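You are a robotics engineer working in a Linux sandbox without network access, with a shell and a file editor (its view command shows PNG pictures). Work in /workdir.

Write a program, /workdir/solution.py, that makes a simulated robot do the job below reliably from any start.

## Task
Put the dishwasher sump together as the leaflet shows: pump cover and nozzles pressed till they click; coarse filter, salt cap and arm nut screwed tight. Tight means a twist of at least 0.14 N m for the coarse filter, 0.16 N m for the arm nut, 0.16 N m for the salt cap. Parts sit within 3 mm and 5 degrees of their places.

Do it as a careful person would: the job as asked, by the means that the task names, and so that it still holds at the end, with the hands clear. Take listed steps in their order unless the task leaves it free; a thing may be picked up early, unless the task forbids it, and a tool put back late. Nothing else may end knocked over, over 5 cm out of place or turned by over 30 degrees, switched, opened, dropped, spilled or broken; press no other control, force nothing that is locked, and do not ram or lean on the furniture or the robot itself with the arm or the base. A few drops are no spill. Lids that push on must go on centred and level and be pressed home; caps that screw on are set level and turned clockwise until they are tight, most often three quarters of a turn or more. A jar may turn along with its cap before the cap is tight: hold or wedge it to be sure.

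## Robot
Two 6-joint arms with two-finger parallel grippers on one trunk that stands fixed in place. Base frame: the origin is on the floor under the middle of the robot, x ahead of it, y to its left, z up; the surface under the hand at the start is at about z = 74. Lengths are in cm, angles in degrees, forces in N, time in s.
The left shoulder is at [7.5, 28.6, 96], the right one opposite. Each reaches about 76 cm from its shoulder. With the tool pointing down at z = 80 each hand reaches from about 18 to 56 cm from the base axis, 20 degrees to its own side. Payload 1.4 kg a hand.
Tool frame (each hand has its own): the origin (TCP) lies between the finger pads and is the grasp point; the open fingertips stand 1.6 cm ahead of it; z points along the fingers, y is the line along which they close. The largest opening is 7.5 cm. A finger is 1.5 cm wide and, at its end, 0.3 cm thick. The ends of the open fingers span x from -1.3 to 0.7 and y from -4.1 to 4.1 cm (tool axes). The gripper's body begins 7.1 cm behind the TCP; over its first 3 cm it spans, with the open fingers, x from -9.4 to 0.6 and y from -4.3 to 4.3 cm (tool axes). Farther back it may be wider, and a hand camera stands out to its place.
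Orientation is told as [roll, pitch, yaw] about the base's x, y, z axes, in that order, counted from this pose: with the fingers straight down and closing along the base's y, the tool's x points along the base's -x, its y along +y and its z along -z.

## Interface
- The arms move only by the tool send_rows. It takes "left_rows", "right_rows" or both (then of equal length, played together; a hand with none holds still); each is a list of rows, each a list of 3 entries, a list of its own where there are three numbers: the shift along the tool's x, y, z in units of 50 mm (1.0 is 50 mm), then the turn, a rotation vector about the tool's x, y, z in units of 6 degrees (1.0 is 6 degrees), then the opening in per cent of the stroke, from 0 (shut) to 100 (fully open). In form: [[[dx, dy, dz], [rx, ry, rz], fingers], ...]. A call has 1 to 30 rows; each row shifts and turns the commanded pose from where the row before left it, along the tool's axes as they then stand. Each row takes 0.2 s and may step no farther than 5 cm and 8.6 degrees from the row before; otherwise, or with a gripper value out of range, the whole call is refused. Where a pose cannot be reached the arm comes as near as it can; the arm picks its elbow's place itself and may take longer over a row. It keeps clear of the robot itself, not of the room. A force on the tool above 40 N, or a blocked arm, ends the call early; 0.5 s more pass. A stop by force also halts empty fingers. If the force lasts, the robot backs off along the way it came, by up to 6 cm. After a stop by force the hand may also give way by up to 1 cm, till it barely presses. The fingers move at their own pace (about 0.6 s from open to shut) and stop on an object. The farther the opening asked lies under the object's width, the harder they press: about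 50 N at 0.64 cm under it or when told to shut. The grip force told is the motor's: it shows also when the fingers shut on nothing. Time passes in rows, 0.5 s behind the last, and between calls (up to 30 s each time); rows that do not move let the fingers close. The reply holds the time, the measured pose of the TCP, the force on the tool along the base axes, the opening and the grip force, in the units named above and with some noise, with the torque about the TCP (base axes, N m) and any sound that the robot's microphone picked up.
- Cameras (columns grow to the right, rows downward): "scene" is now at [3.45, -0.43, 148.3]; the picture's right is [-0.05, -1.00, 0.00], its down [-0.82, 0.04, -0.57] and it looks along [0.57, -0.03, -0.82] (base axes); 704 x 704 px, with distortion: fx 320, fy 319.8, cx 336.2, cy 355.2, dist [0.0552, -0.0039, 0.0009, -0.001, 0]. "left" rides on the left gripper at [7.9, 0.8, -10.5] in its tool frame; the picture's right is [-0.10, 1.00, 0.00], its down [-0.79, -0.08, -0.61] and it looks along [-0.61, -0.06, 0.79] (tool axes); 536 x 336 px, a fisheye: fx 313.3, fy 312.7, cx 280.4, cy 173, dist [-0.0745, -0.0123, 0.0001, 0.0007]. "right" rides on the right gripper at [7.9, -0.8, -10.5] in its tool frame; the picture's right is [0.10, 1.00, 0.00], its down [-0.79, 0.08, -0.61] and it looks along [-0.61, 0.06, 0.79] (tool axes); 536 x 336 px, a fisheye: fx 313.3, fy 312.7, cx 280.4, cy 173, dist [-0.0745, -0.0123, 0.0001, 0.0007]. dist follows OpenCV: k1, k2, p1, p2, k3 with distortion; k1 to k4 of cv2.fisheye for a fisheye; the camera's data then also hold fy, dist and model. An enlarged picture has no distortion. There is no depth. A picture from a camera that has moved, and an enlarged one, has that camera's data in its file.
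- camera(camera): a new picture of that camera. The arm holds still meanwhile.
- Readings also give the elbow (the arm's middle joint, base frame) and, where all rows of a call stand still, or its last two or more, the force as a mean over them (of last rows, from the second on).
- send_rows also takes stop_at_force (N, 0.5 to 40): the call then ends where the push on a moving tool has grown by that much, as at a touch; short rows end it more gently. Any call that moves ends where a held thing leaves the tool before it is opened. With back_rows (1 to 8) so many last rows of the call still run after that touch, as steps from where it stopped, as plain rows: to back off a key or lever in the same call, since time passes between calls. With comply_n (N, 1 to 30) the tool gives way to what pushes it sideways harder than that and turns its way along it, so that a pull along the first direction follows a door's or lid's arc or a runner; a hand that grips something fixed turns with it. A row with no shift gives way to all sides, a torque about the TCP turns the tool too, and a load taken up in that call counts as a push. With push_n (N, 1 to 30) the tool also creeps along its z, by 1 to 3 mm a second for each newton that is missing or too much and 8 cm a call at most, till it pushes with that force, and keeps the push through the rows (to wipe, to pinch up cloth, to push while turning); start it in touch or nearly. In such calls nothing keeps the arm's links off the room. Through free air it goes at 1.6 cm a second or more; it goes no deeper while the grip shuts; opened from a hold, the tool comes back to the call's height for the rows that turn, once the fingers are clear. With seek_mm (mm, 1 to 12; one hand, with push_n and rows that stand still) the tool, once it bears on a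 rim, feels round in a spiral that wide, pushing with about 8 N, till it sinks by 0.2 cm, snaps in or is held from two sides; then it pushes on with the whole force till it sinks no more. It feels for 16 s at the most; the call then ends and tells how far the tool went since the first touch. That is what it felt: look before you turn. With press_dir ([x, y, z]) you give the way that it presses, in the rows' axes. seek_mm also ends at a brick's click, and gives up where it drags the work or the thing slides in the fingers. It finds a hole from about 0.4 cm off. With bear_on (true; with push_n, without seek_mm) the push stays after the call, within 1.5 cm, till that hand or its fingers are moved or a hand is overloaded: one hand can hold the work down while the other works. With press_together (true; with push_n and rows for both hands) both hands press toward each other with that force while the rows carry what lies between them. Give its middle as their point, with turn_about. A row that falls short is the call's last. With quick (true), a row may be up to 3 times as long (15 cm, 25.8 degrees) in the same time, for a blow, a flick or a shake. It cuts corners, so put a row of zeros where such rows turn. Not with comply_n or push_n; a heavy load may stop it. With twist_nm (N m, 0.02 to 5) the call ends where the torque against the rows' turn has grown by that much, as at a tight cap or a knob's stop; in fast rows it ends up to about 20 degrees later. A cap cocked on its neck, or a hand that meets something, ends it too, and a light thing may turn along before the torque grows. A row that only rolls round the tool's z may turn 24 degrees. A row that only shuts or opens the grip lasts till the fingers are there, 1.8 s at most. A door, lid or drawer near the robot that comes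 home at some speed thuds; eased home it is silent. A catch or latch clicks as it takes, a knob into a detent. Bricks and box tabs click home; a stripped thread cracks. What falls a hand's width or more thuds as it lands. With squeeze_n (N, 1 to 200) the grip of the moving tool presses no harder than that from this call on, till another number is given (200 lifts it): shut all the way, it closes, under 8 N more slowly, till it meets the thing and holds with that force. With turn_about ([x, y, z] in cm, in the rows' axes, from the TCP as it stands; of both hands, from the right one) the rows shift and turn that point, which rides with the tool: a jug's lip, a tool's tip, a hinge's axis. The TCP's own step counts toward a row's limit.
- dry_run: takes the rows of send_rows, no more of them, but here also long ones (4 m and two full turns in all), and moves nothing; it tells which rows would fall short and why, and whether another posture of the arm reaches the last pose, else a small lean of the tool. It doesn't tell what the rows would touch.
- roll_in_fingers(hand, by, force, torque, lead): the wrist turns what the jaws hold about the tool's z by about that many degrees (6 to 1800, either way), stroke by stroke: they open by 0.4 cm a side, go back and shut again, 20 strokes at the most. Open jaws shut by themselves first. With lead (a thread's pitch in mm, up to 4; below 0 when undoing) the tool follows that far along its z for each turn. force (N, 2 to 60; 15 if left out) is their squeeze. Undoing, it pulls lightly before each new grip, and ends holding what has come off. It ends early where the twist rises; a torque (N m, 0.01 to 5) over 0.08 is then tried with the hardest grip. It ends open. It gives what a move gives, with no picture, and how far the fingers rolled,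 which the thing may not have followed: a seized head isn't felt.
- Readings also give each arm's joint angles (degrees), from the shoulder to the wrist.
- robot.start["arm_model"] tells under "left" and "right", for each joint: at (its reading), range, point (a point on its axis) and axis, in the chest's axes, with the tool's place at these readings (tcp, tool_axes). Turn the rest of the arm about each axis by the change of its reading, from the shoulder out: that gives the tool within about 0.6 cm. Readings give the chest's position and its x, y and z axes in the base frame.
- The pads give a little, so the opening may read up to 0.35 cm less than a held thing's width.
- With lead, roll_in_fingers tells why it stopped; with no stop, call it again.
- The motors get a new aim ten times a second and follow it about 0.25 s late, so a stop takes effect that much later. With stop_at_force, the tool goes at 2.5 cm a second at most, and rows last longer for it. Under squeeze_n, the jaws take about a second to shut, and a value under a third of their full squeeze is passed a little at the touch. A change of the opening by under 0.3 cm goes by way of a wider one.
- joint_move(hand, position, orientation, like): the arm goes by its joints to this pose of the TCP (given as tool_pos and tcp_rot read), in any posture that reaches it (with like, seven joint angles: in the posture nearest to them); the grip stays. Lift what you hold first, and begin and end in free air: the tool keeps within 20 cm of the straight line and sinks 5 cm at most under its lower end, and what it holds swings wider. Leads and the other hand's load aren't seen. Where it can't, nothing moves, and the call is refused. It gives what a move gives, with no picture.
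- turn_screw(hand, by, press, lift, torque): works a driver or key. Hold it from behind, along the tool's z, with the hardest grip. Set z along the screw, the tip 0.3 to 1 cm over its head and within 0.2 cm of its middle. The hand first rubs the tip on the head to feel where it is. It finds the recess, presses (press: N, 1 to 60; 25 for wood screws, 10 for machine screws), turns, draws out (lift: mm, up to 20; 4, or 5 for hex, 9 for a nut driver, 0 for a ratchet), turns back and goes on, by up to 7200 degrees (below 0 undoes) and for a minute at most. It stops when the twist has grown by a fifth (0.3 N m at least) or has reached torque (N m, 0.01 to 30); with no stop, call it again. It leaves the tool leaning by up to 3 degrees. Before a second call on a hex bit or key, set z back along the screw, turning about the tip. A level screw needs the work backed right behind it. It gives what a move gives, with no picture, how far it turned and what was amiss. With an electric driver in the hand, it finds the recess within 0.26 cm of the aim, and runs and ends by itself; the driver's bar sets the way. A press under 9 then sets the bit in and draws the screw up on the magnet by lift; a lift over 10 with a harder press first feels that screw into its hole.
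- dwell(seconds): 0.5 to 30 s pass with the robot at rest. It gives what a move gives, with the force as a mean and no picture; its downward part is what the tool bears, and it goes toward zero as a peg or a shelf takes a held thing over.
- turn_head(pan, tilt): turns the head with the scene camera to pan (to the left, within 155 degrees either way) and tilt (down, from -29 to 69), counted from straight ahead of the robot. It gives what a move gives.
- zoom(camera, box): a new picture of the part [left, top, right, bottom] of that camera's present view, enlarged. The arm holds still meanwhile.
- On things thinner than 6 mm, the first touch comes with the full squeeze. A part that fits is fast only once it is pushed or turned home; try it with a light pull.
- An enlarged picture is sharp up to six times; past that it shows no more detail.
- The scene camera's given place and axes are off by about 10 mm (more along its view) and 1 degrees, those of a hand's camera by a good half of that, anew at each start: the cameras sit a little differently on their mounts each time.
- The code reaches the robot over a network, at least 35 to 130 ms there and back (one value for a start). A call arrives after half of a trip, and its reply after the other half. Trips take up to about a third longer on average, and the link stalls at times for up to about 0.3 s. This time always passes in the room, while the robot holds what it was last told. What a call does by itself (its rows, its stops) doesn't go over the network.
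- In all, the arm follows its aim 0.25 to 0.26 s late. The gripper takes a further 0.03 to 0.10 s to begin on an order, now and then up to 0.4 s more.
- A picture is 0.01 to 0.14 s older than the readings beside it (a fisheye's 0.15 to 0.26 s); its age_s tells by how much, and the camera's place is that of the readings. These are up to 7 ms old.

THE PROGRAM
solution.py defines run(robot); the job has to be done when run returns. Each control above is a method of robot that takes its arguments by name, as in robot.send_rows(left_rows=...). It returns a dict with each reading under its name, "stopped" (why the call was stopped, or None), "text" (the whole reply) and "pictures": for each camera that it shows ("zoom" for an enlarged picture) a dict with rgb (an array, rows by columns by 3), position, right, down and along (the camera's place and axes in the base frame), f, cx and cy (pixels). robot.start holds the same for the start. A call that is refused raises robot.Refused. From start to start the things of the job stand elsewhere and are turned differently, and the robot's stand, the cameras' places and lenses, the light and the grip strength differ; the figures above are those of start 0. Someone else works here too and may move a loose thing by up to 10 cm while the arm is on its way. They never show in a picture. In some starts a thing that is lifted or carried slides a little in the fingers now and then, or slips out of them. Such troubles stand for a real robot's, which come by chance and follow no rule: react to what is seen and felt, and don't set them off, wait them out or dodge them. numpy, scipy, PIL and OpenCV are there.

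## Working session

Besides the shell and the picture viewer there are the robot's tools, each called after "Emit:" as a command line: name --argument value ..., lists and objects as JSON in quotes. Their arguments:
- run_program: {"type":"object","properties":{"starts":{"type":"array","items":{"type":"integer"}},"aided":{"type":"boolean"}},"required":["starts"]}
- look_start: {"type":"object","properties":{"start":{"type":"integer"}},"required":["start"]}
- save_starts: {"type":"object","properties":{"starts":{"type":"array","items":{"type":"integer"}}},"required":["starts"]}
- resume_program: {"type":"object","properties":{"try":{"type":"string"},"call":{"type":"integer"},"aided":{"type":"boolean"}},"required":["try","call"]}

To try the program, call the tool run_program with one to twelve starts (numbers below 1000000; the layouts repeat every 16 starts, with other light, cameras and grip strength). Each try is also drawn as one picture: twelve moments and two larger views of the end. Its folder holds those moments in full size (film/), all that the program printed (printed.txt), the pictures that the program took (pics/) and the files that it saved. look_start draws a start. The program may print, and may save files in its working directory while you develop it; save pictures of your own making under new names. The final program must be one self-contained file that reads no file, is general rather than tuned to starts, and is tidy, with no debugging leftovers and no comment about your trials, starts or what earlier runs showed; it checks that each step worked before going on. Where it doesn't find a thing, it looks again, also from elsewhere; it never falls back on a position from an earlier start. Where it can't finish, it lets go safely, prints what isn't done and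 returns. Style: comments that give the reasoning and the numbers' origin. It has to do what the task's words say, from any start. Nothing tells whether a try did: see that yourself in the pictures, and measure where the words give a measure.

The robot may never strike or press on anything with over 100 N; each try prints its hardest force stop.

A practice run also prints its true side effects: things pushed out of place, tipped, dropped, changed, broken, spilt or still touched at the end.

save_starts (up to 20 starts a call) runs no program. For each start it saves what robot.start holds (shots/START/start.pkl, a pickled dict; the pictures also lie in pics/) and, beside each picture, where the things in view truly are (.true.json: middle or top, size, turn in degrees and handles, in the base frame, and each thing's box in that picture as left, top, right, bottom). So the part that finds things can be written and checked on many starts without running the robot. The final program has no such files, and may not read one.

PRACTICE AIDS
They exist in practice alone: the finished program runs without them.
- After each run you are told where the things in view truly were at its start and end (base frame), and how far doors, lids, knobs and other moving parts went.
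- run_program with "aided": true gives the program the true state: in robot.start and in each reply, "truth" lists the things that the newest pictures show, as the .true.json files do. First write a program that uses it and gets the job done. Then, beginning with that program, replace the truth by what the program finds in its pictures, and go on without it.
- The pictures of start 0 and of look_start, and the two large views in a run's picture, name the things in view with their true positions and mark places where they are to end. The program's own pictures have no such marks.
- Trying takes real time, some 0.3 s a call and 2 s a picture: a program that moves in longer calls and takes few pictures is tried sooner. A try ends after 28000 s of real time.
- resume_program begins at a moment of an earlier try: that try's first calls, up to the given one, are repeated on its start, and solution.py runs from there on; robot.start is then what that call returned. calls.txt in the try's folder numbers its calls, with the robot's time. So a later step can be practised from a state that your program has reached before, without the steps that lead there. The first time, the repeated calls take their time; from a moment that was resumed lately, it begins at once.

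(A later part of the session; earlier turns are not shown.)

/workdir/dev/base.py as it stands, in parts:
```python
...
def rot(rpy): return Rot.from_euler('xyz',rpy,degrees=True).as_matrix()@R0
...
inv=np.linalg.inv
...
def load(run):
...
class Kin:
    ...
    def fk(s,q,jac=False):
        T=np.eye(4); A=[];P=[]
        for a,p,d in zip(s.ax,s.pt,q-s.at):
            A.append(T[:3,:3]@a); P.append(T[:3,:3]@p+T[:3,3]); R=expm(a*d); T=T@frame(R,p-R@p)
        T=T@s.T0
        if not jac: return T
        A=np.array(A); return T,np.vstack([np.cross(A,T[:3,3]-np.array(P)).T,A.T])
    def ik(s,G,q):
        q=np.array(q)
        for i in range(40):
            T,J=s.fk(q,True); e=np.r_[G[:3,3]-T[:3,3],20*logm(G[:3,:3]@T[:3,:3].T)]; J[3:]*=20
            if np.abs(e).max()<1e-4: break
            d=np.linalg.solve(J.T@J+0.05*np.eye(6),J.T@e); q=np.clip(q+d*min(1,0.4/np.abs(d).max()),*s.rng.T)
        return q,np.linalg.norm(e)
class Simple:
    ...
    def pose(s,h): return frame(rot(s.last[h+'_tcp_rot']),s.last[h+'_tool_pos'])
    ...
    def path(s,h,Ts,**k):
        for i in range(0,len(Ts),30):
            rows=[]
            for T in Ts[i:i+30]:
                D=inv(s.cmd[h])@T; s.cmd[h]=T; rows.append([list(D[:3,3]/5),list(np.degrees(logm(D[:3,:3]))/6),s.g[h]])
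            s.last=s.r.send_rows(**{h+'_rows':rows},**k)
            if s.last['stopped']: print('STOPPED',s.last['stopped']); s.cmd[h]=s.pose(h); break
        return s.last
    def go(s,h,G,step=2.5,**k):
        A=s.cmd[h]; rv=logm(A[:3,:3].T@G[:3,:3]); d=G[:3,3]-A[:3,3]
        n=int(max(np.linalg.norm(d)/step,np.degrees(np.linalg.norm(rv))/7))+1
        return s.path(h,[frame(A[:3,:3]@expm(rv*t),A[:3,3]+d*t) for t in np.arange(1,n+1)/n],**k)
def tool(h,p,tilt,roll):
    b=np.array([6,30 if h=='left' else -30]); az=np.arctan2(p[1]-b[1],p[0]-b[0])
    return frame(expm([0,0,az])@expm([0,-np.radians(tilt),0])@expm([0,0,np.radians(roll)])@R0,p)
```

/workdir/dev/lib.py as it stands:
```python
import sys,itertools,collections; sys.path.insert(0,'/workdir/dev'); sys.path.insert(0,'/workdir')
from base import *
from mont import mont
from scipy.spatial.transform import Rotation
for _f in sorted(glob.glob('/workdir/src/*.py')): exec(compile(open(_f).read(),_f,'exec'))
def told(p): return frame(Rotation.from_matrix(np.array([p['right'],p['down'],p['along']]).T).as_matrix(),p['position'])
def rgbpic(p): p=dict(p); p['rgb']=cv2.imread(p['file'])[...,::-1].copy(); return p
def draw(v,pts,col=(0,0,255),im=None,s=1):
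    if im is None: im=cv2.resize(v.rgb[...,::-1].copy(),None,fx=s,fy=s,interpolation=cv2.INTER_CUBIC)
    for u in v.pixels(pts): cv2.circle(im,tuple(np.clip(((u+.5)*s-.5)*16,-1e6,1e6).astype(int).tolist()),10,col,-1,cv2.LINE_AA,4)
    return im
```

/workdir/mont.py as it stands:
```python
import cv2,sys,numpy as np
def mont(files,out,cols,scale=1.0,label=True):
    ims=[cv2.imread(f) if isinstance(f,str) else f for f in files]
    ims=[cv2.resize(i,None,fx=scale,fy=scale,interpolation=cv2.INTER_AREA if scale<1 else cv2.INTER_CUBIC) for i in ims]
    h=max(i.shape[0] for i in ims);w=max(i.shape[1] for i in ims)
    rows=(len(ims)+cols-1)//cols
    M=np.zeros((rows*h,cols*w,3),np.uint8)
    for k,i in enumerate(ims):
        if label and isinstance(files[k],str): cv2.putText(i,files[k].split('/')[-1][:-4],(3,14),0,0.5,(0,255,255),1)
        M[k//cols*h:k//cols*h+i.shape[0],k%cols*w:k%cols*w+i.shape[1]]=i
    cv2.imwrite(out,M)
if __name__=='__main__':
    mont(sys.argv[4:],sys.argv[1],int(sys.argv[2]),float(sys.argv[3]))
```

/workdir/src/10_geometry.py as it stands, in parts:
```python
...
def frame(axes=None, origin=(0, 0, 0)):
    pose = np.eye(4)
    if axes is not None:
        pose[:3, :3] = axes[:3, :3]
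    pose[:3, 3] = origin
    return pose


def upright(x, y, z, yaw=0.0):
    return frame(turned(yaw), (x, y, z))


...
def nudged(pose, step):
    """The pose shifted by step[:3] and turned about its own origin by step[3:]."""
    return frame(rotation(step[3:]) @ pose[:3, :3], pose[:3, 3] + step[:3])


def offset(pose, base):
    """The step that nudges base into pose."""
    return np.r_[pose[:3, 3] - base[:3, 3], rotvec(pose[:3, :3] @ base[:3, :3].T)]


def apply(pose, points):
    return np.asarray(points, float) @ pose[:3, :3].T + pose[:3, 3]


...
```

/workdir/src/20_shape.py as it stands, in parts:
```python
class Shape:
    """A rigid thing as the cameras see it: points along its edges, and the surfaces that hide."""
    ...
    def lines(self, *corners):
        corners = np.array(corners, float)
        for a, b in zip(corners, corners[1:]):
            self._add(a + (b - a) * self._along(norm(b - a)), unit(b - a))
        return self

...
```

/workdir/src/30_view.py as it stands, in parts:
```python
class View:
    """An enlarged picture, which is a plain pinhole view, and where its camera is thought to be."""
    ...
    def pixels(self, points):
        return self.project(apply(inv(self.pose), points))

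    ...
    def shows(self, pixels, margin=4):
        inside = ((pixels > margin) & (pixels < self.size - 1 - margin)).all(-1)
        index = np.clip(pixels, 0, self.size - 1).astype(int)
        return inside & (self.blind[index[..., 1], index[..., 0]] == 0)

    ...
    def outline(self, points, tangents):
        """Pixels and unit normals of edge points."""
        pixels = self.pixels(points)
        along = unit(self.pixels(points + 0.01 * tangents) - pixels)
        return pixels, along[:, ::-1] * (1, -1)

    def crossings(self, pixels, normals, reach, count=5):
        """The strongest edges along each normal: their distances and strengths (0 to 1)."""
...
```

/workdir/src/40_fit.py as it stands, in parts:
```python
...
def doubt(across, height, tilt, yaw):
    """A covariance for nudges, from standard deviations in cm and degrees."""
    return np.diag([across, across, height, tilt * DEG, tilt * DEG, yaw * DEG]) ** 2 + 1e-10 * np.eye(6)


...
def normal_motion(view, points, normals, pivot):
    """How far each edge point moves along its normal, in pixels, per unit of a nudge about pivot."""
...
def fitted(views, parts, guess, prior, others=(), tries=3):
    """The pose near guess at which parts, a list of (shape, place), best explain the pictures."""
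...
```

View /workdir/tmp/a.png

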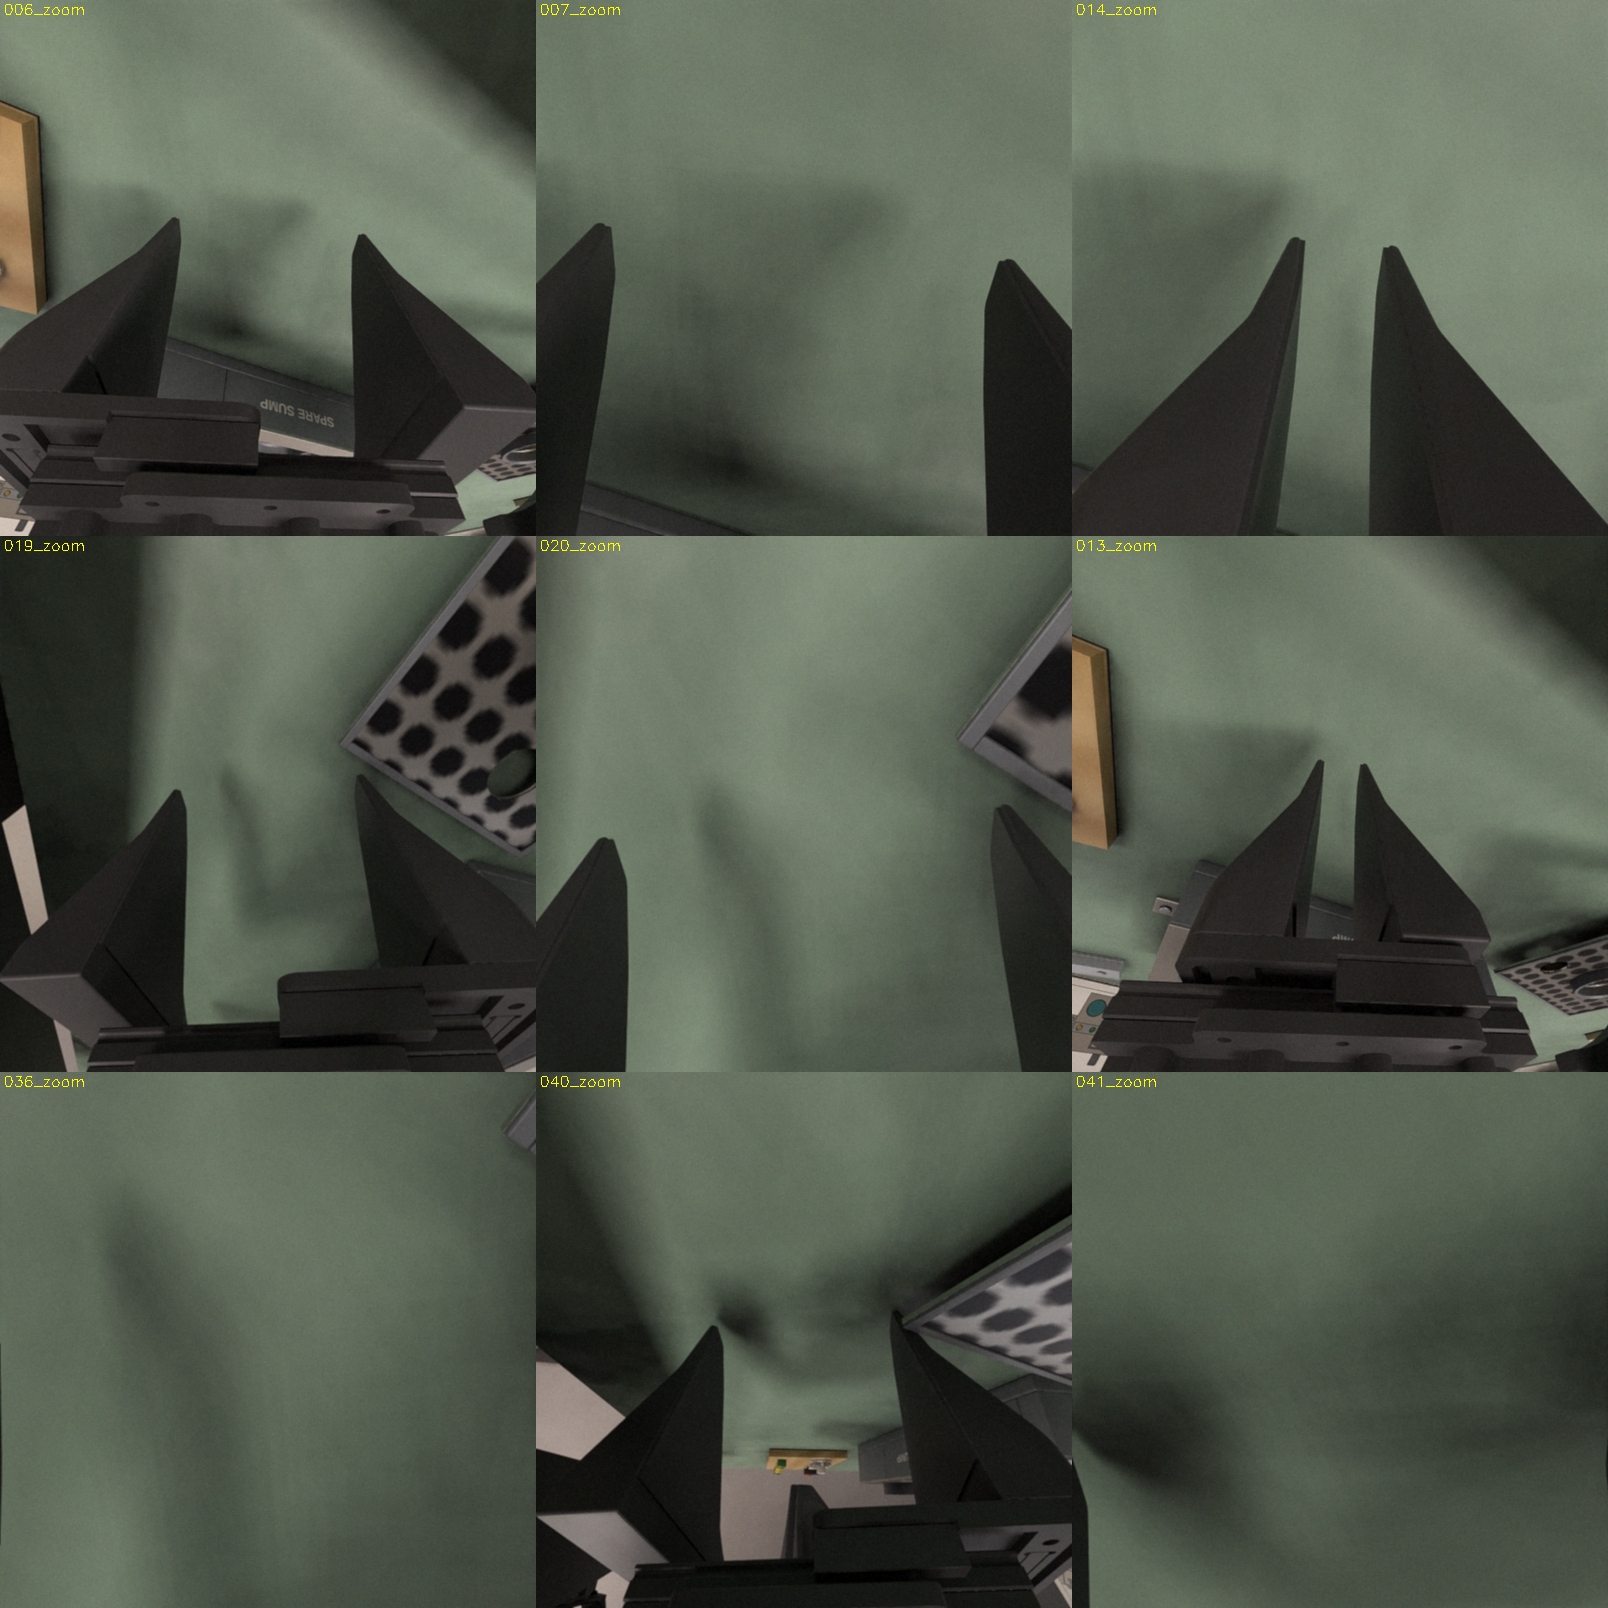

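```bash
cd /workdir; python3 dev/sumpcal.py
```

```text
1 scene 0.73 1313 [-0.22 -0.35 -0.51  0.22 -0.34  0.04] 0.97
5 right 0.7 983 [-1.08  0.25 -0.53  2.61 -1.9  -4.07] 0.6
8 right 0.7 745 [-3.16  0.48 -1.07  2.94 -2.77 -4.13] 0.53
11 right 0.72 835 [-4.18 -0.76 -0.96  3.07 -2.65 -4.34] 0.56
14 right 0.74 812 [-0.45 -0.47 -0.27  2.5  -1.44 -4.04] 0.55
17 right 0.73 1015 [-0.63 -2.15 -0.2   2.64 -1.54 -3.89] 0.59
20 right 0.8 484 [-0.79 -0.2  -0.05  4.09  0.55 -2.96] 0.51
23 right 0.6 616 [-1.59  0.61 -0.72  2.57 -1.9  -4.05] 0.53
26 right 0.67 598 [-0.86 -0.24 -1.06  2.62 -2.21 -3.91] 0.57
29 right 0.75 710 [-0.99  0.71  0.4   5.46 -4.01 -4.23] 0.52
32 right 0.76 714 [-1.74 -0.28 -2.07  0.83 -1.82 -4.09] 0.54
35 right 0.69 672 [-2.02  0.33 -1.43  0.98 -3.56 -4.43] 0.57
38 right 0.71 516 [-0.48 -2.24 -0.33  0.29 -1.93 -4.53] 0.52
41 right 0.75 713 [-0.23 -1.9  -0.78  1.01 -2.2  -4.81] 0.56
80 left 0.73 776 [-0.06 -0.71 -0.68  1.57  4.51 -0.65] 0.48
83 left 0.69 1064 [-0.37 -0.75 -0.97  2.94  3.61 -0.58] 0.66
86 left 0.7 1149 [-0.37 -0.08 -1.39  1.61  3.81 -1.15] 0.65
89 left 0.72 965 [-0.59 -0.29 -1.86  2.24  4.2  -0.88] 0.62
92 left 0.7 1134 [-0.7  -0.79 -1.46  2.53  3.33 -0.5 ] 0.71
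95 left 0.62 976 [-1.05 -0.89 -2.24  2.51  3.39 -0.69] 0.66
98 left 0.67 636 [-0.43 -0.91 -0.75  2.34  4.16 -0.85] 0.56
101 left 0.67 1169 [-0.8  -0.95 -1.27  2.28  3.29 -0.44] 0.61
rms 0.34129354 W=7.796(0.001) H=5.053(0.007) x0=-12.754(0.002) x1=6.264(0.002) w=5.991(0.001) fl=1.106(0.007) px=-9.047(0.002) py=2.197(0.002) pro=2.485(0.001) pri=2.139(0.002) pz=2.206(0.007) pinr=0.231(0.002) pinz=2.654(0.009) fx=-2.745(0.002) fy=-0.492(0.002) fro=2.983(0.001) fri=2.555(0.002) fz=1.752(0.008) studr=0.276(0.002) studz=2.678(0.010) sx=-9.743(0.003) sy=-3.427(0.003) sro=1.294(0.002) sri=0.617(0.003) sz=1.543(0.009) cx=3.563(0.003) cy=1.819(0.003) cr=1.311(0.001) cz=8.751(0.008) c2r=0.688(0.002) c2z=11.657(0.010) c3r=0.495(0.002) c3z=12.943(0.009) nx=10.572(0.003) ny=-3.995(0.003) nro=1.935(0.002) nri=1.468(0.002) nz=6.456(0.008)
rms 0.33053356 W=7.799(0.001) H=5.047(0.007) x0=-12.758(0.002) x1=6.262(0.002) w=5.991(0.001) fl=1.101(0.007) px=-9.051(0.002) py=2.199(0.002) pro=2.485(0.001) pri=2.140(0.002) pz=2.198(0.007) pinr=0.232(0.002) pinz=2.647(0.009) fx=-2.747(0.002) fy=-0.493(0.002) fro=2.983(0.001) fri=2.539(0.002) fz=1.783(0.008) studr=0.276(0.002) studz=2.674(0.010) sx=-9.736(0.003) sy=-3.459(0.003) sro=1.292(0.002) sri=0.595(0.004) sz=1.593(0.009) cx=3.561(0.003) cy=1.818(0.003) cr=1.311(0.001) cz=8.747(0.008) c2r=0.689(0.002) c2z=11.654(0.010) c3r=0.495(0.002) c3z=12.940(0.009) nx=10.571(0.003) ny=-3.996(0.003) nro=1.935(0.002) nri=1.468(0.002) nz=6.452(0.008)
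```

View /workdir/tmp/a.png

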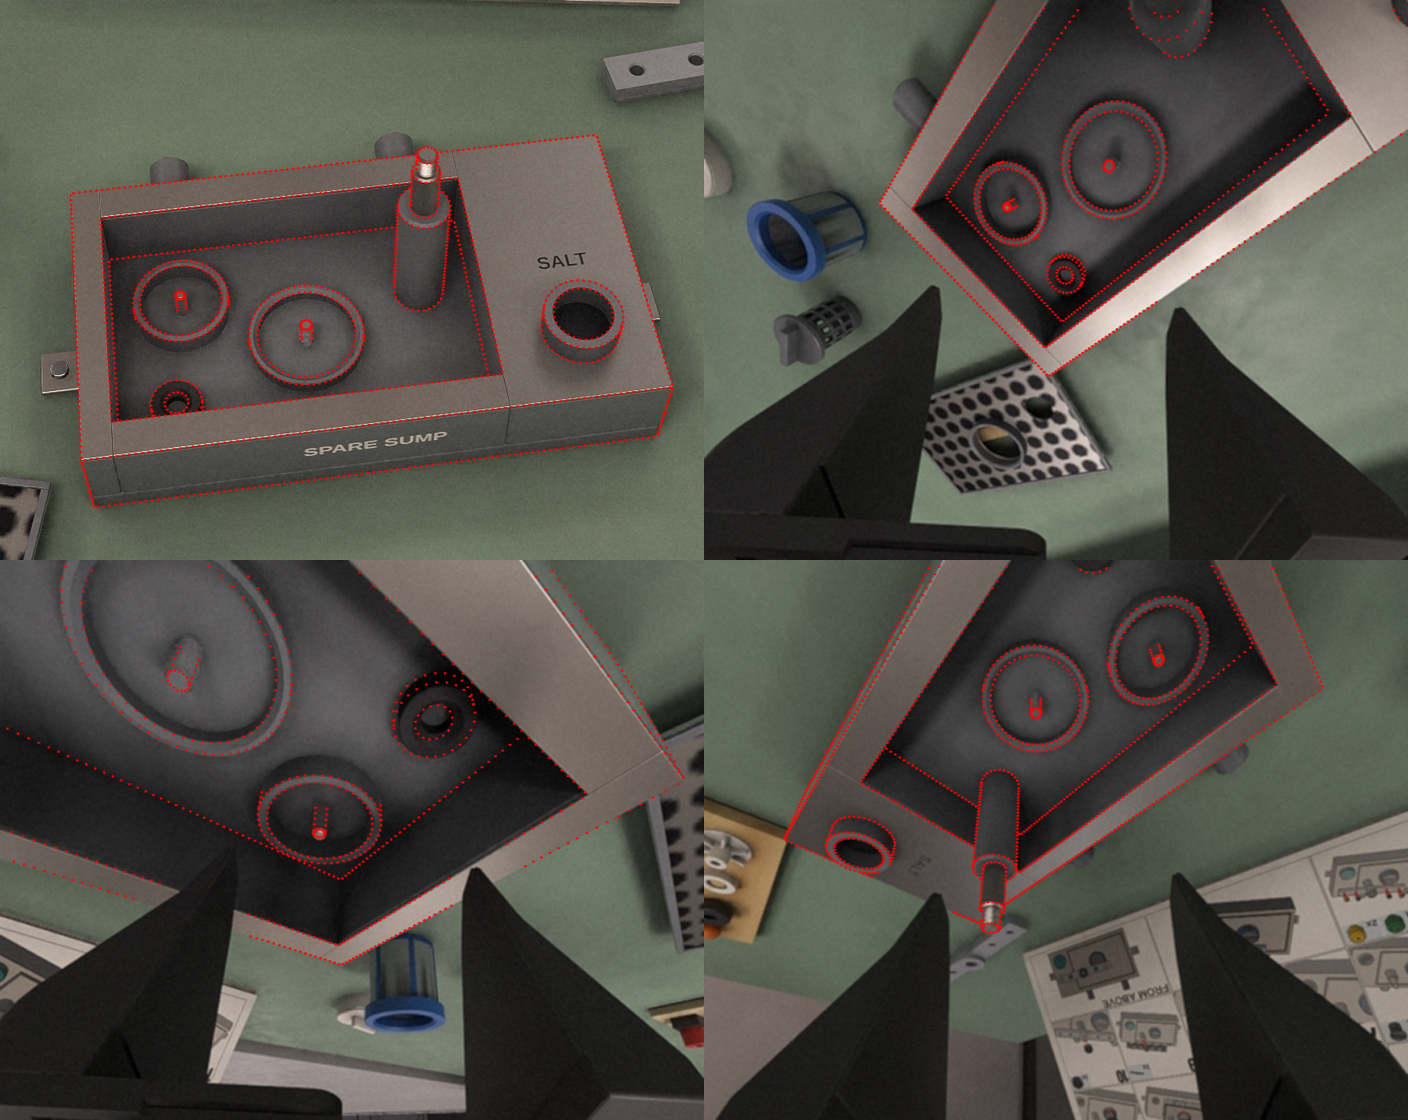

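```bash
cd /workdir; cat > tmp/t.py <<'E'
import sys; sys.path.insert(0,'dev')
from lib import *
from scipy.optimize import least_squares
V=pickle.load(open('tmp/v.pkl','rb')); st=load('runs/005_start3')[0][3]
K={h:Kin(st,h) for h in ('left','right')}
D=[]
for n,h,t,p,last in V[1:]:
    T=frame(rot(last[h+'_tcp_rot']),last[h+'_tool_pos']); D.append([n,h,t,p,T,np.radians(last[h+'_joint angles'])[[0,1,3,4,5,6]]])
M={}
for h in K:
    Ms=[inv(d[4])@d[2] for d in D if d[1]==h]; M[h]=nudged(Ms[0],np.median([offset(m,Ms[0]) for m in Ms],0)); print(np.array2string(M[h],precision=4))
for d in D: d[4]=d[2]@inv(M[d[1]]); d[5]=K[d[1]].ik(d[4],d[5])[0]
G0=upright(47.38,-8.55,74,-np.pi/2)
def res(x,mode,show=False):
    G=nudged(G0,[x[0],x[1],0,0,0,x[2]]); out=[]
    for n,h,t,p,T,q in D:
        y=x[3:].reshape(2,-1)[int(h=='right')]
        dq=y[:6].copy()
        if mode>0: dq+=y[12:18]*(q-np.radians([30,45,70,55,90,0]))
        Tt=K[h].fk(q+dq); e=offset(G@p@inv(nudged(M[h],y[6:12])),Tt)
        out+=list(e*[1,1,1,20,20,20])
        if show: print(n,h,np.degrees(q).round(),e*[1,1,1,57,57,57],offset(Tt,T)*[1,1,1,57,57,57])
    return np.r_[out,x*np.r_[.01,.01,.1,np.tile(np.r_[[.5]*6,[.1]*3,[3]*3,[1]*6],2)]]
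for mode in (0,1):
    s=least_squares(res,np.zeros(39),args=(mode,),loss='soft_l1',f_scale=.1); print(s.cost,s.x[:3]*[1,1,57]); 
    print(s.x[3:].reshape(2,-1)*np.r_[[57.3]*6,1,1,1,[57.3]*9]); res(s.x,mode,mode==0)
E
python3 tmp/t.py
```

```text
[[ -0.0967  -0.7875  -0.6086   7.939 ]
 [  0.9953  -0.0771  -0.0584   0.8321]
 [ -0.0009  -0.6114   0.7913 -10.5116]
 [  0.       0.       0.       1.    ]]
[[  0.0982  -0.7866  -0.6096   7.9503]
 [  0.9952   0.0771   0.0609  -0.7683]
 [ -0.0009  -0.6126   0.7904 -10.473 ]
 [  0.       0.       0.       1.    ]]
0.8407540601253817 [2.01 3.46 3.14]
[[-3.25 -0.15  0.95  3.71 -0.77 -0.53 -0.52 -0.07  1.28 -0.24  0.08  0.04 -0.   -0.    0.    0.   -0.   -0.  ]
 [ 2.32  0.3   1.21 -4.96 -0.13  3.36 -1.41  0.2  -0.01  0.11  0.27  0.07  0.    0.    0.    0.    0.    0.  ]]
5 right [26. 36. 69. 56. 90. -0.] [ 0.09 -0.04  0.07  0.12  0.07  0.04] [ 0.34  2.67 -0.46  2.77 -2.41 -0.76]
8 right [ 36.  39.  66.  54.  91. -46.] [-0.09  0.02 -0.07  0.05 -0.16 -0.07] [-0.18  2.67 -0.46  3.2  -1.97 -0.74]
11 right [ 39.  33.  81.  52.  91. -94.] [-0.03  0.   -0.08 -0.02  0.14 -0.11] [-0.25  2.36 -0.39  3.07 -2.   -0.86]
14 right [28. 40. 66. 55. 88. 46.] [-0.1   0.15  0.04 -0.05  0.13  0.18] [ 0.23  2.69 -0.32  2.78 -2.27 -0.76]
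17 right [27. 33. 81. 52. 89. 94.] [ 0.01  0.04  0.04 -0.09  0.17  0.08] [ 0.31  2.4  -0.22  2.52 -2.44 -0.86]
20 right [36. 48. 56. 51. 90.  1.] [ 0.03 -0.08 -0.03  0.04  0.38  0.14] [-0.28  2.88 -0.35  3.37 -1.79 -0.62]
23 right [36. 58. 57. 45. 90.  0.] [-0.    0.07 -0.05 -0.28  0.09  0.18] [-0.38  2.8  -0.48  3.14 -1.94 -0.75]
26 right [35. 58. 57. 55. 90. 37.] [-0.12 -0.01 -0.09 -0.25 -0.01  0.18] [-0.21  2.69 -0.64  2.68 -2.26 -0.94]
29 right [38. 64. 24. 82. 90.  0.] [ 0.51  0.56  1.81  2.81 -3.03 -0.2 ] [-0.17  2.9  -0.72  2.81 -2.12 -0.93]
32 right [18. 41. 69. 71. 90.  0.] [-0.72 -0.26 -0.61 -0.52  1.27  0.07] [ 0.77  2.29 -1.    1.27 -3.19 -1.03]
35 right [ 20.  42.  79.  59.  90. -27.] [ 0.26 -0.06  0.02  0.12 -0.18 -0.28] [ 0.53  2.26 -0.92  1.49 -3.1  -1.03]
38 right [11. 28. 83. 68. 90. 93.] [ 0.09  0.    0.12 -0.04 -0.31  0.03] [ 1.15  1.95 -0.63  0.98 -3.29 -1.03]
41 right [17. 43. 58. 73. 89. 75.] [-0.02 -0.17  0.05 -0.01 -0.18 -0.25] [ 0.91  2.42 -0.6   1.58 -3.06 -0.99]
80 left [30. 28. 76. 66. 90.  0.] [ 0.2   0.03  0.04 -0.25 -0.22  0.11] [-0.78  2.7  -0.23  1.55  4.26  2.61]
83 left [39. 49. 47. 59. 90. -0.] [0.02 0.13 0.03 0.12 0.26 0.05] [ 0.24  3.35 -0.72  2.36  3.85  2.45]
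86 left [35. 45. 57. 58. 89. 46.] [-0.05 -0.08 -0.01  0.15  0.05 -0.14] [-0.02  3.18 -0.6   1.96  4.06  2.5 ]
89 left [33. 41. 67. 57. 89. 95.] [-0.02 -0.02 -0.04  0.02 -0.08 -0.17] [-0.07  3.11 -0.69  1.81  4.14  2.55]
92 left [ 43.  45.  58.  58.  92. -46.] [-0.01  0.04 -0.    0.01  0.09  0.08] [ 0.16  3.36 -0.67  2.51  3.77  2.5 ]
95 left [ 44.  41.  68.  56.  91. -94.] [-0.06  0.02 -0.05 -0.   -0.05  0.08] [ 0.18  3.36 -0.79  2.56  3.75  2.55]
98 left [34. 54. 64. 41. 90. -0.] [ 0.02 -0.13  0.05 -0.02  0.06 -0.2 ] [-0.26  3.38 -0.55  1.93  4.09  2.49]
101 left [ 39.  50.  53.  68.  90. -36.] [-0.    0.03 -0.04 -0.07 -0.24  0.15] [-0.15  3.22 -0.31  2.16  3.99  2.61]
0.7320663734858531 [2.01 3.43 3.37]
[[-3.11 -0.36  0.7   4.1  -0.7  -0.25 -0.56 -0.05  1.51 -0.24  0.04  0.02 -0.45 -0.23 -0.69 -0.62  0.86 -0.08]
 [ 2.27  0.07  0.83 -4.24 -0.27  3.1  -1.33  0.19  0.36  0.23  0.19  0.06  0.83  0.35  0.67 -2.3   2.61 -0.13]]
```

```bash
cd /workdir; cat > solution.py <<'E'
import sys; sys.path.insert(0,'/workdir/dev')
from base import *
def run(robot):
    S=Simple(robot); W=[90,0,470,336]; c=robot.start['pictures']['scene']
    def snap(h):
        S.path(h,[S.cmd[h]]*2); T=S.pose(h); print(T[:3,3],S.last[h+'_joint angles'])
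        for o,s in (((0,0,-8),100),((-.5,0,-1),26)):
            d=T[:3,:3]@o+T[:3,3]-c['position']; u=c['cx']+c['f']*(d@c['right'])/(d@c['along']); v=c['cy']+c['f']*(d@c['down'])/(d@c['along'])
            S.r.zoom(camera='scene',box=[int(u-s),int(v-s),int(u+s),int(v+s)])
    p=np.array([46,-3,115.]); y=c['position']-p; y/=np.linalg.norm(y); z=np.cross([0,0,1],-y); z/=np.linalg.norm(z)
    S.g['right']=0
    S.go('right',tool('right',(45,-30,110),50,0))
    for sg in (1,-1):
        G=frame(np.array([np.cross(sg*y,z),sg*y,z]).T,p); q,e=S.kin['right'].ik(G,S.q('right')); print(np.degrees(q),e)
        if e<.01: break
    q0=S.q('right'); S.path('right',[S.kin['right'].fk(q0+(q-q0)*t) for t in np.linspace(0,1,30)]); snap('right')
    S.g['right']=40; q0=q.copy(); q[5]-=np.sign(q[5])*np.pi/2
    S.path('right',[S.kin['right'].fk(q0+(q-q0)*t) for t in np.linspace(0,1,15)]); snap('right')
E
```

```text
(no output)
```

Emit:
run_program --starts '[3]'

```text
start 3: the program ran to its end; ended at 16 s after 9 calls; force stops 0; side effects: none; picture: runs/007_start3/film.png
truly, at the start (base frame, cm): pump impeller middle [38.3, -30.4, 76.3], turned -84.0 degrees; valve ball middle [39.8, -45.5, 76.0], turned 6.0 degrees; flat sieve middle [38.2, 20.3, 76.0], turned -104.0 degrees; fine filter middle [60.7, 15.3, 77.0], turned -93.0 degrees; thrust ring middle [38.8, -35.8, 75.7], turned -84.0 degrees; nozzle arm middle [64.8, -34.7, 75.0], turned -86.0 degrees; pump cover middle [73.0, 21.4, 75.5], turned -105.0 degrees; coarse filter middle [56.6, 23.4, 77.6], turned -72.0 degrees; arm nut middle [39.3, -40.9, 76.0], turned -84.0 degrees; yellow nozzle middle [32.8, -40.7, 75.6], turned -84.0 degrees; green nozzle middle [31.8, -30.7, 75.6], turned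 -84.0 degrees; green nozzle middle [33.3, -45.7, 75.6], turned -84.0 degrees; yellow nozzle middle [32.3, -35.7, 75.6], turned -84.0 degrees; salt cap middle [66.6, -51.8, 74.9], turned -72.0 degrees; sieve rest middle [38.5, 21.5, 74.7], turned -104.0 degrees; peg board middle [36.5, -37.8, 74.9], turned -84.0 degrees
truly, at the end (base frame, cm): pump impeller middle [38.3, -30.4, 76.3], turned -84.0 degrees; valve ball middle [39.8, -45.5, 76.0], turned 6.0 degrees; flat sieve middle [38.2, 20.3, 76.0], turned -104.0 degrees; fine filter middle [60.7, 15.3, 77.0], turned -93.0 degrees; thrust ring middle [38.8, -35.8, 75.7], turned -84.0 degrees; nozzle arm middle [64.8, -34.7, 75.0], turned -86.0 degrees; pump cover middle [73.0, 21.4, 75.5], turned -105.0 degrees; coarse filter middle [56.6, 23.4, 77.6], turned -72.0 degrees; arm nut middle [39.3, -40.9, 76.0], turned -84.0 degrees; yellow nozzle middle [32.8, -40.7, 75.6], turned -84.0 degrees; green nozzle middle [31.8, -30.7, 75.6], turned -84.0 degrees; green nozzle middle [33.3, -45.7, 75.6], turned -84.0 degrees; yellow nozzle middle [32.3, -35.7, 75.6], turned -84.0 degrees; salt cap middle [66.6, -51.8, 74.9], turned -72.0 degrees; sieve rest middle [38.5, 21.5, 74.7], turned -104.0 degrees; brass thumb nut middle [44.5, 49.5, 75.7], turned -90.0 degrees
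[ 13.7   19.37  90.01 -19.38  16.21  38.81] 3.671051305103262e-06
[ 45.89  -3.17 115.08] [13.6, 18.6, 0.0, 90.6, -18.5, 16.7, 38.1]
[ 52.05  -3.34 115.55] [13.7, 19.1, 0.0, 90.6, -19.6, 16.3, -50.6]
```

```bash
cd /workdir; cat > tmp/t.py <<'E'
import sys; sys.path.insert(0,'dev')
from lib import *
L=load(sorted(glob.glob('runs/*'))[-1]); ims=[]
for n,name,k,r in L:
    if name=='send_rows': T=frame(rot(r['right_tcp_rot']),r['right_tool_pos'])
    if name=='zoom':
        p=r['pictures']['zoom']; v=View(rgbpic(p),told(p)); v.rgb=(255*(v.rgb/255)**.6).astype(np.uint8)
        print(v.f/apply(inv(v.pose),T[:3,3])[2])
        ims.append(draw(v,apply(T,[(x,0,0) for x in range(-10,11)]+[(0,0,x) for x in range(-20,3)]+[(0,x,0) for x in range(-5,6)])))
mont(ims,'tmp/a.png',2)
E
python3 tmp/t.py
```

```text
18.50001382016471
70.61743424356325
17.320891478102553
66.31813530892457
```

View /workdir/tmp/a.png

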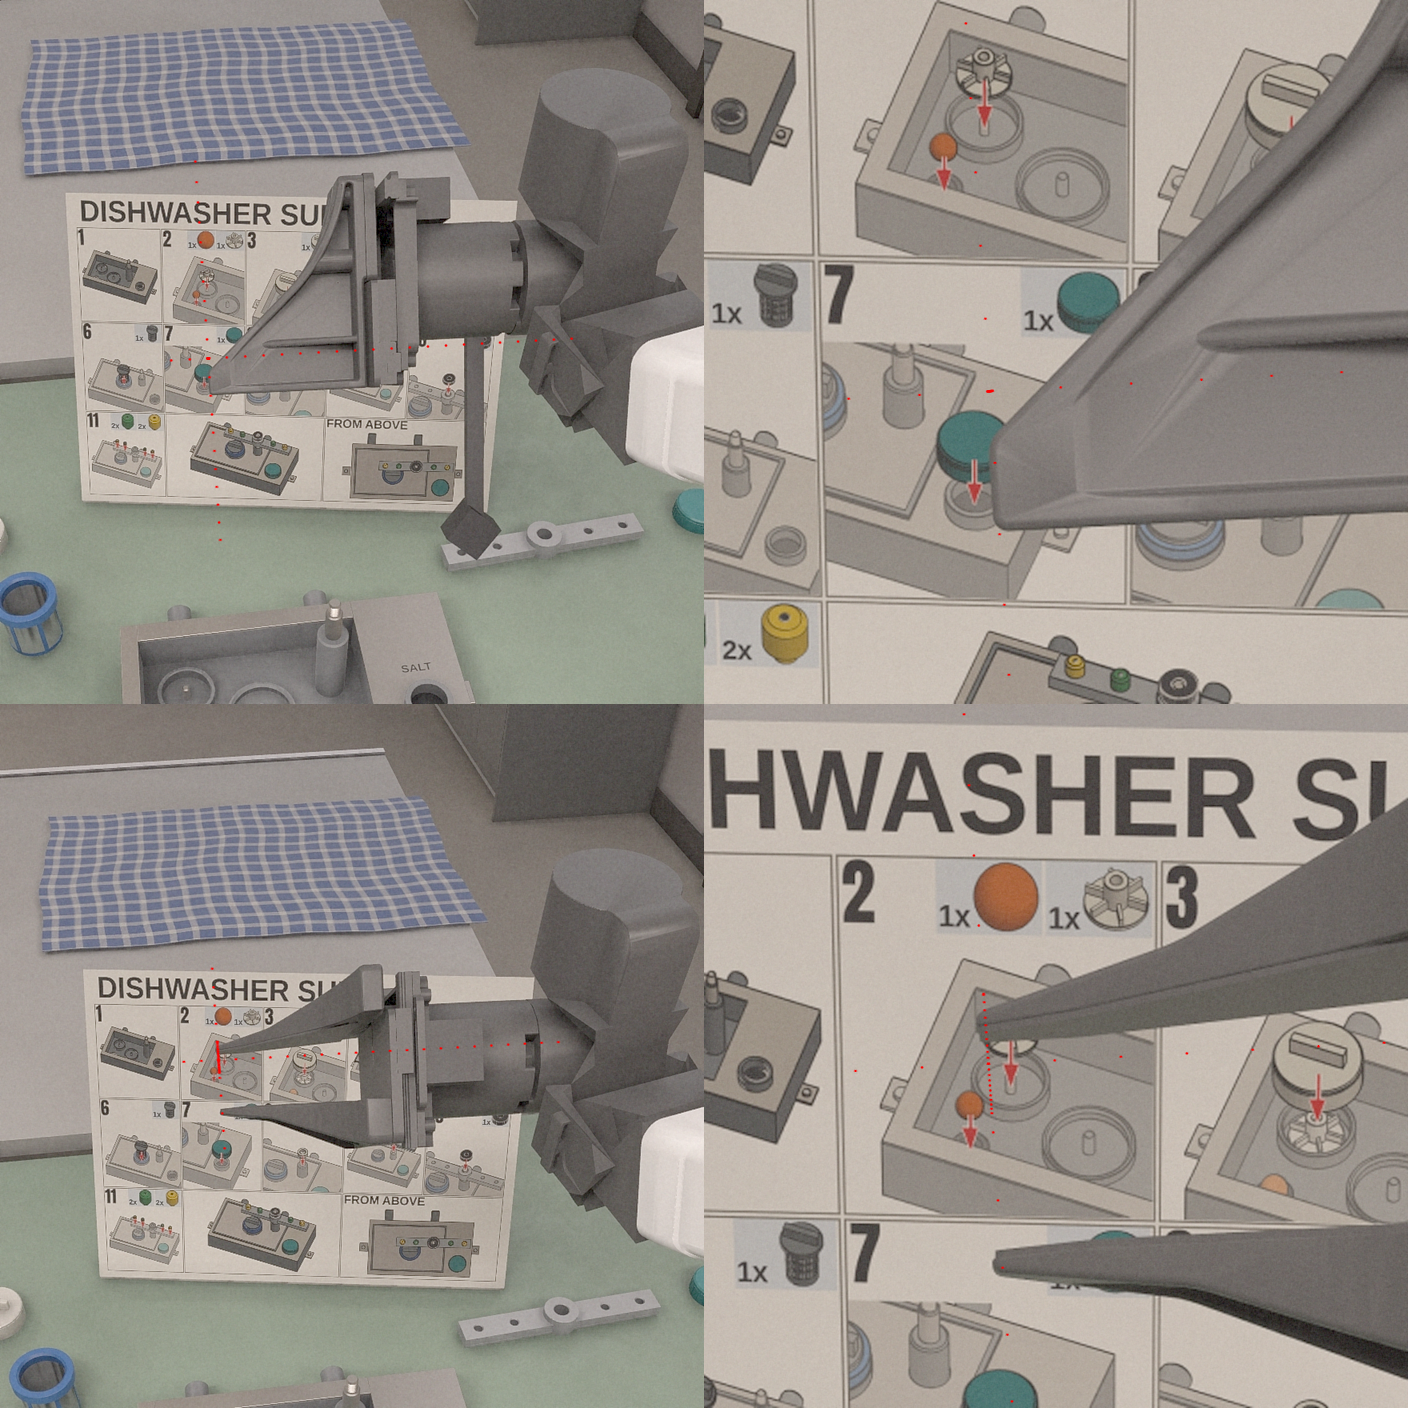

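```bash
cd /workdir; cat > dev/fingercal.py <<'E'
from lib import *
from scipy.optimize import least_squares
L=load('runs/006_start3'); V=[]
for n,name,k,r in L[:28]:
    if name=='send_rows': last=r
    if name=='zoom':
        h=k['camera']; p=r['pictures']['zoom']; T=frame(rot(last[h+'_tcp_rot']),last[h+'_tool_pos'])
        v=View(rgbpic(p),inv(T)@told(p)); v.h=h; v.w=last[h+'_gripper_width']; V.append(v)
def M0(h):
    s=1 if h=='left' else -1
    return frame(Rotation.from_matrix(np.array([[-.0975*s,.9952,0],[-.787,-.0771*s,-.612],[-.609,-.0597*s,.791]]).T).as_matrix(),(7.94,.8*s,-10.5))
for v in V: v.pose=M0(v.h)
def tri(obs):
    f=lambda x: np.concatenate([V[i].pixels(np.array([x[0],s*(x[1]+V[i].w/2),x[2]]))-u for i,s,u in obs])
    r=least_squares(f,[0,0,0]); print(r.x,np.abs(r.fun).max()); return r.x
print([(i,v.w,round(v.f)) for i,v in enumerate(V)])
for s,o in ((-1,[(1,(68,225)),(5,(229,239))]),(1,[(1,(468,260)),(5,(316,247))]),(-1,[(0,(137,254)),(5,(177,320))]),(1,[(0,(397,272)),(5,(370,335))]),
    (-1,[(0,(22,331)),(4,(151,338))]),(1,[(0,(518,380)),(4,(406,372))])):
    tri([(i,s,u) for i,u in o])
def ony(i,s,u,y):
    v=V[i]; d=v.pose[:3,:3]@np.r_[(np.array(u)-v.centre)/v.f,1]; return v.pose[:3,3]+d*(s*(y+v.w/2)-v.pose[1,3])/d[1]
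for a,b in (((180,221),(358,237)),((181,240),(352,257)),((170,330),(352,345)),((158,396),(356,412))):
    tri([(0,-1,a),(0,1,b)])
for a,b in (((137,254),(397,272)),((22,331),(518,380)),((176,218),(362,234))): tri([(0,-1,a),(0,1,b)])
for a,b in (((177,254),(361,239)),): tri([(8,-1,a),(8,1,b)])
E
python3 dev/fingercal.py
```

```text
[(0, 7.49, 302), (1, 7.49, 653), (2, 4.49, 302), (3, 4.49, 653), (4, 1.48, 302), (5, 1.48, 653), (6, 0.0, 302), (7, 0.0, 653), (8, 7.49, 302), (9, 7.49, 653), (10, 4.49, 302), (11, 4.49, 653), (12, 1.48, 302), (13, 1.48, 653), (14, 0.0, 302), (15, 0.0, 653)]
[2.06 0.23 0.61] 0.06655462597746009
[ 1.99 -0.03  0.75] 0.1705597390356388
[ 1.91  0.93 -1.95] 0.20918074313277657
[ 1.82  0.75 -1.78] 2.3533829764596135
[ 2.02  2.35 -5.61] 0.6212462366850104
[ 1.72  2.58 -5.93] 0.6342904286299245
[0.95 0.56 2.38] 0.24840811393821127
[-0.35  0.68  2.69] 1.3996746911813318
[-2.88  0.53 -1.07] 1.566265036371874
[-4.31  0.54 -3.56] 2.8806207579046372
[ 0.7   1.73 -0.12] 1.469351106970862
[ 2.82  1.5  -6.5 ] 9.523250942096297
[1.03 0.77 2.54] 0.15962318846067092
[0.22 0.73 1.97] 0.19470302260572225
```

```bash
cd /workdir; cat > dev/fingercal2.py <<'E'
exec(open('dev/fingercal.py').read().split("print([(i")[0])
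P=dict(ax=.62,ay=.3,az=1.45,bx=.6,by=.85,bz=-.95,cx=.6,cy=2.45,cz=-4.85,dx=-.65,dy=0.,dz=1.6,ex=-.75,ey=0.,ez=1.5,fx=-4.3,fy=0.,fz=-2.2,ty=0.)
def fing(p,w):
    g=type('o',(),p); S=Shape(0.1)
    for s in (-1,1):
        f=lambda *P:[(x,s*(y+w/2),z) for x,y,z in P]
        S.lines(*f((g.ax,g.ay,g.az),(g.bx,g.by,g.bz),(g.cx,g.cy,g.cz))).lines(*f((.62,.05,1.58),(.62,.2,1.58))).lines(*f((.5,g.ty,1.6),(g.dx,g.dy,g.dz))).lines(*f((g.ex,g.ey,g.ez),(g.fx,g.fy,g.fz)))
    return S
M={}
for h in ('right','left'):
    vs=[v for v in V if v.h==h and v.w>7]
    a=M0(h)[:3,2]; pr=doubt(.5,.5,.6,.6); pr[:3,:3]+=np.outer(a,a)
    f=fitted(vs,[(fing(P,7.49),np.eye(4))],np.eye(4),pr); M[h]=inv(f.pose)@M0(h); print(f.quality,offset(M[h],M0(h))*[1,1,1,57,57,57])
keys=list(P); x=np.zeros(len(keys)+12); P0=dict(P)
for w in (3,3,2,2,1,1,.7):
    Pn=lambda x:{k:P0[k]+d for k,d in zip(keys,x)}
    def pose(x,h): return inv(nudged(np.eye(4),x[-6:] if h=='left' else x[-12:-6]))@M[h]
    H=np.diag(np.r_[[1/.05**2]*len(keys),[1,1,1,1e6,1e4,1e4]*2]); b=-H@x; rr=[]
    for v in V:
        v.pose=pose(x,v.h); S=fing(Pn(x),v.w); keep=v.shows(v.pixels(S.points))&((S.points[:,0]>.52)|(v.w>4))
        u,n=v.outline(S.points[keep],S.tangents[keep]); J=normal_motion(v,S.points[keep],n,np.zeros(3))
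        D=np.array([((fing(Pn(x+1e-6*e),v.w).points-S.points)[keep]*J[:,:3]).sum(1)/1e-6 for e in np.eye(len(x))[:len(keys)]]).T
        D=np.hstack([D,J*(v.h=='right'),J*(v.h=='left')])
        pl,st=v.crossings(u,n,int(3*w)+2); pull=st**4*np.exp(-.5*(pl/w)**2); pull/=(pull.sum(1)+.15)[:,None]*w*w
        H+=D.T@(D*pull.sum(1)[:,None]); b+=D.T@(pull*pl).sum(1); rr.append(np.sqrt((pull*pl**2).sum()/pull.sum()))
    x+=np.linalg.solve(H,b)
print(np.array(rr),{k:round(float(v),3) for k,v in Pn(x).items()})
for h in M: print(offset(pose(x,h),M0(h))*[1,1,1,57,57,57])
mont([draw(V[i],fing(Pn(x),V[i].w).points[::2]) for i in (0,1,11)],'tmp/a.png',3)
E
python3 dev/fingercal2.py
```

```text
0.5852081626277845 [-1.43  0.02  1.13 -0.33  0.05 -0.41]
0.5806926317623867 [-0.64  0.05  1.45  0.24  0.02  0.36]
[0.57 0.7  0.43 0.69 1.15 1.21 0.93 0.77 0.52 0.73 0.48 0.73 1.15 0.83 0.89 1.01] {'ax': 0.665, 'ay': 0.199, 'az': 1.434, 'bx': 0.679, 'by': 0.63, 'bz': -1.119, 'cx': 0.645, 'cy': 2.196, 'cz': -4.954, 'dx': -0.638, 'dy': -0.005, 'dz': 1.727, 'ex': -0.748, 'ey': -0.044, 'ez': 1.496, 'fx': -4.25, 'fy': 0.136, 'fz': -2.24, 'ty': -0.042}
[-1.65  0.15  0.95  0.02  0.77 -0.  ]
[-0.89 -0.15  1.24 -0.18  0.86 -0.33]
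```

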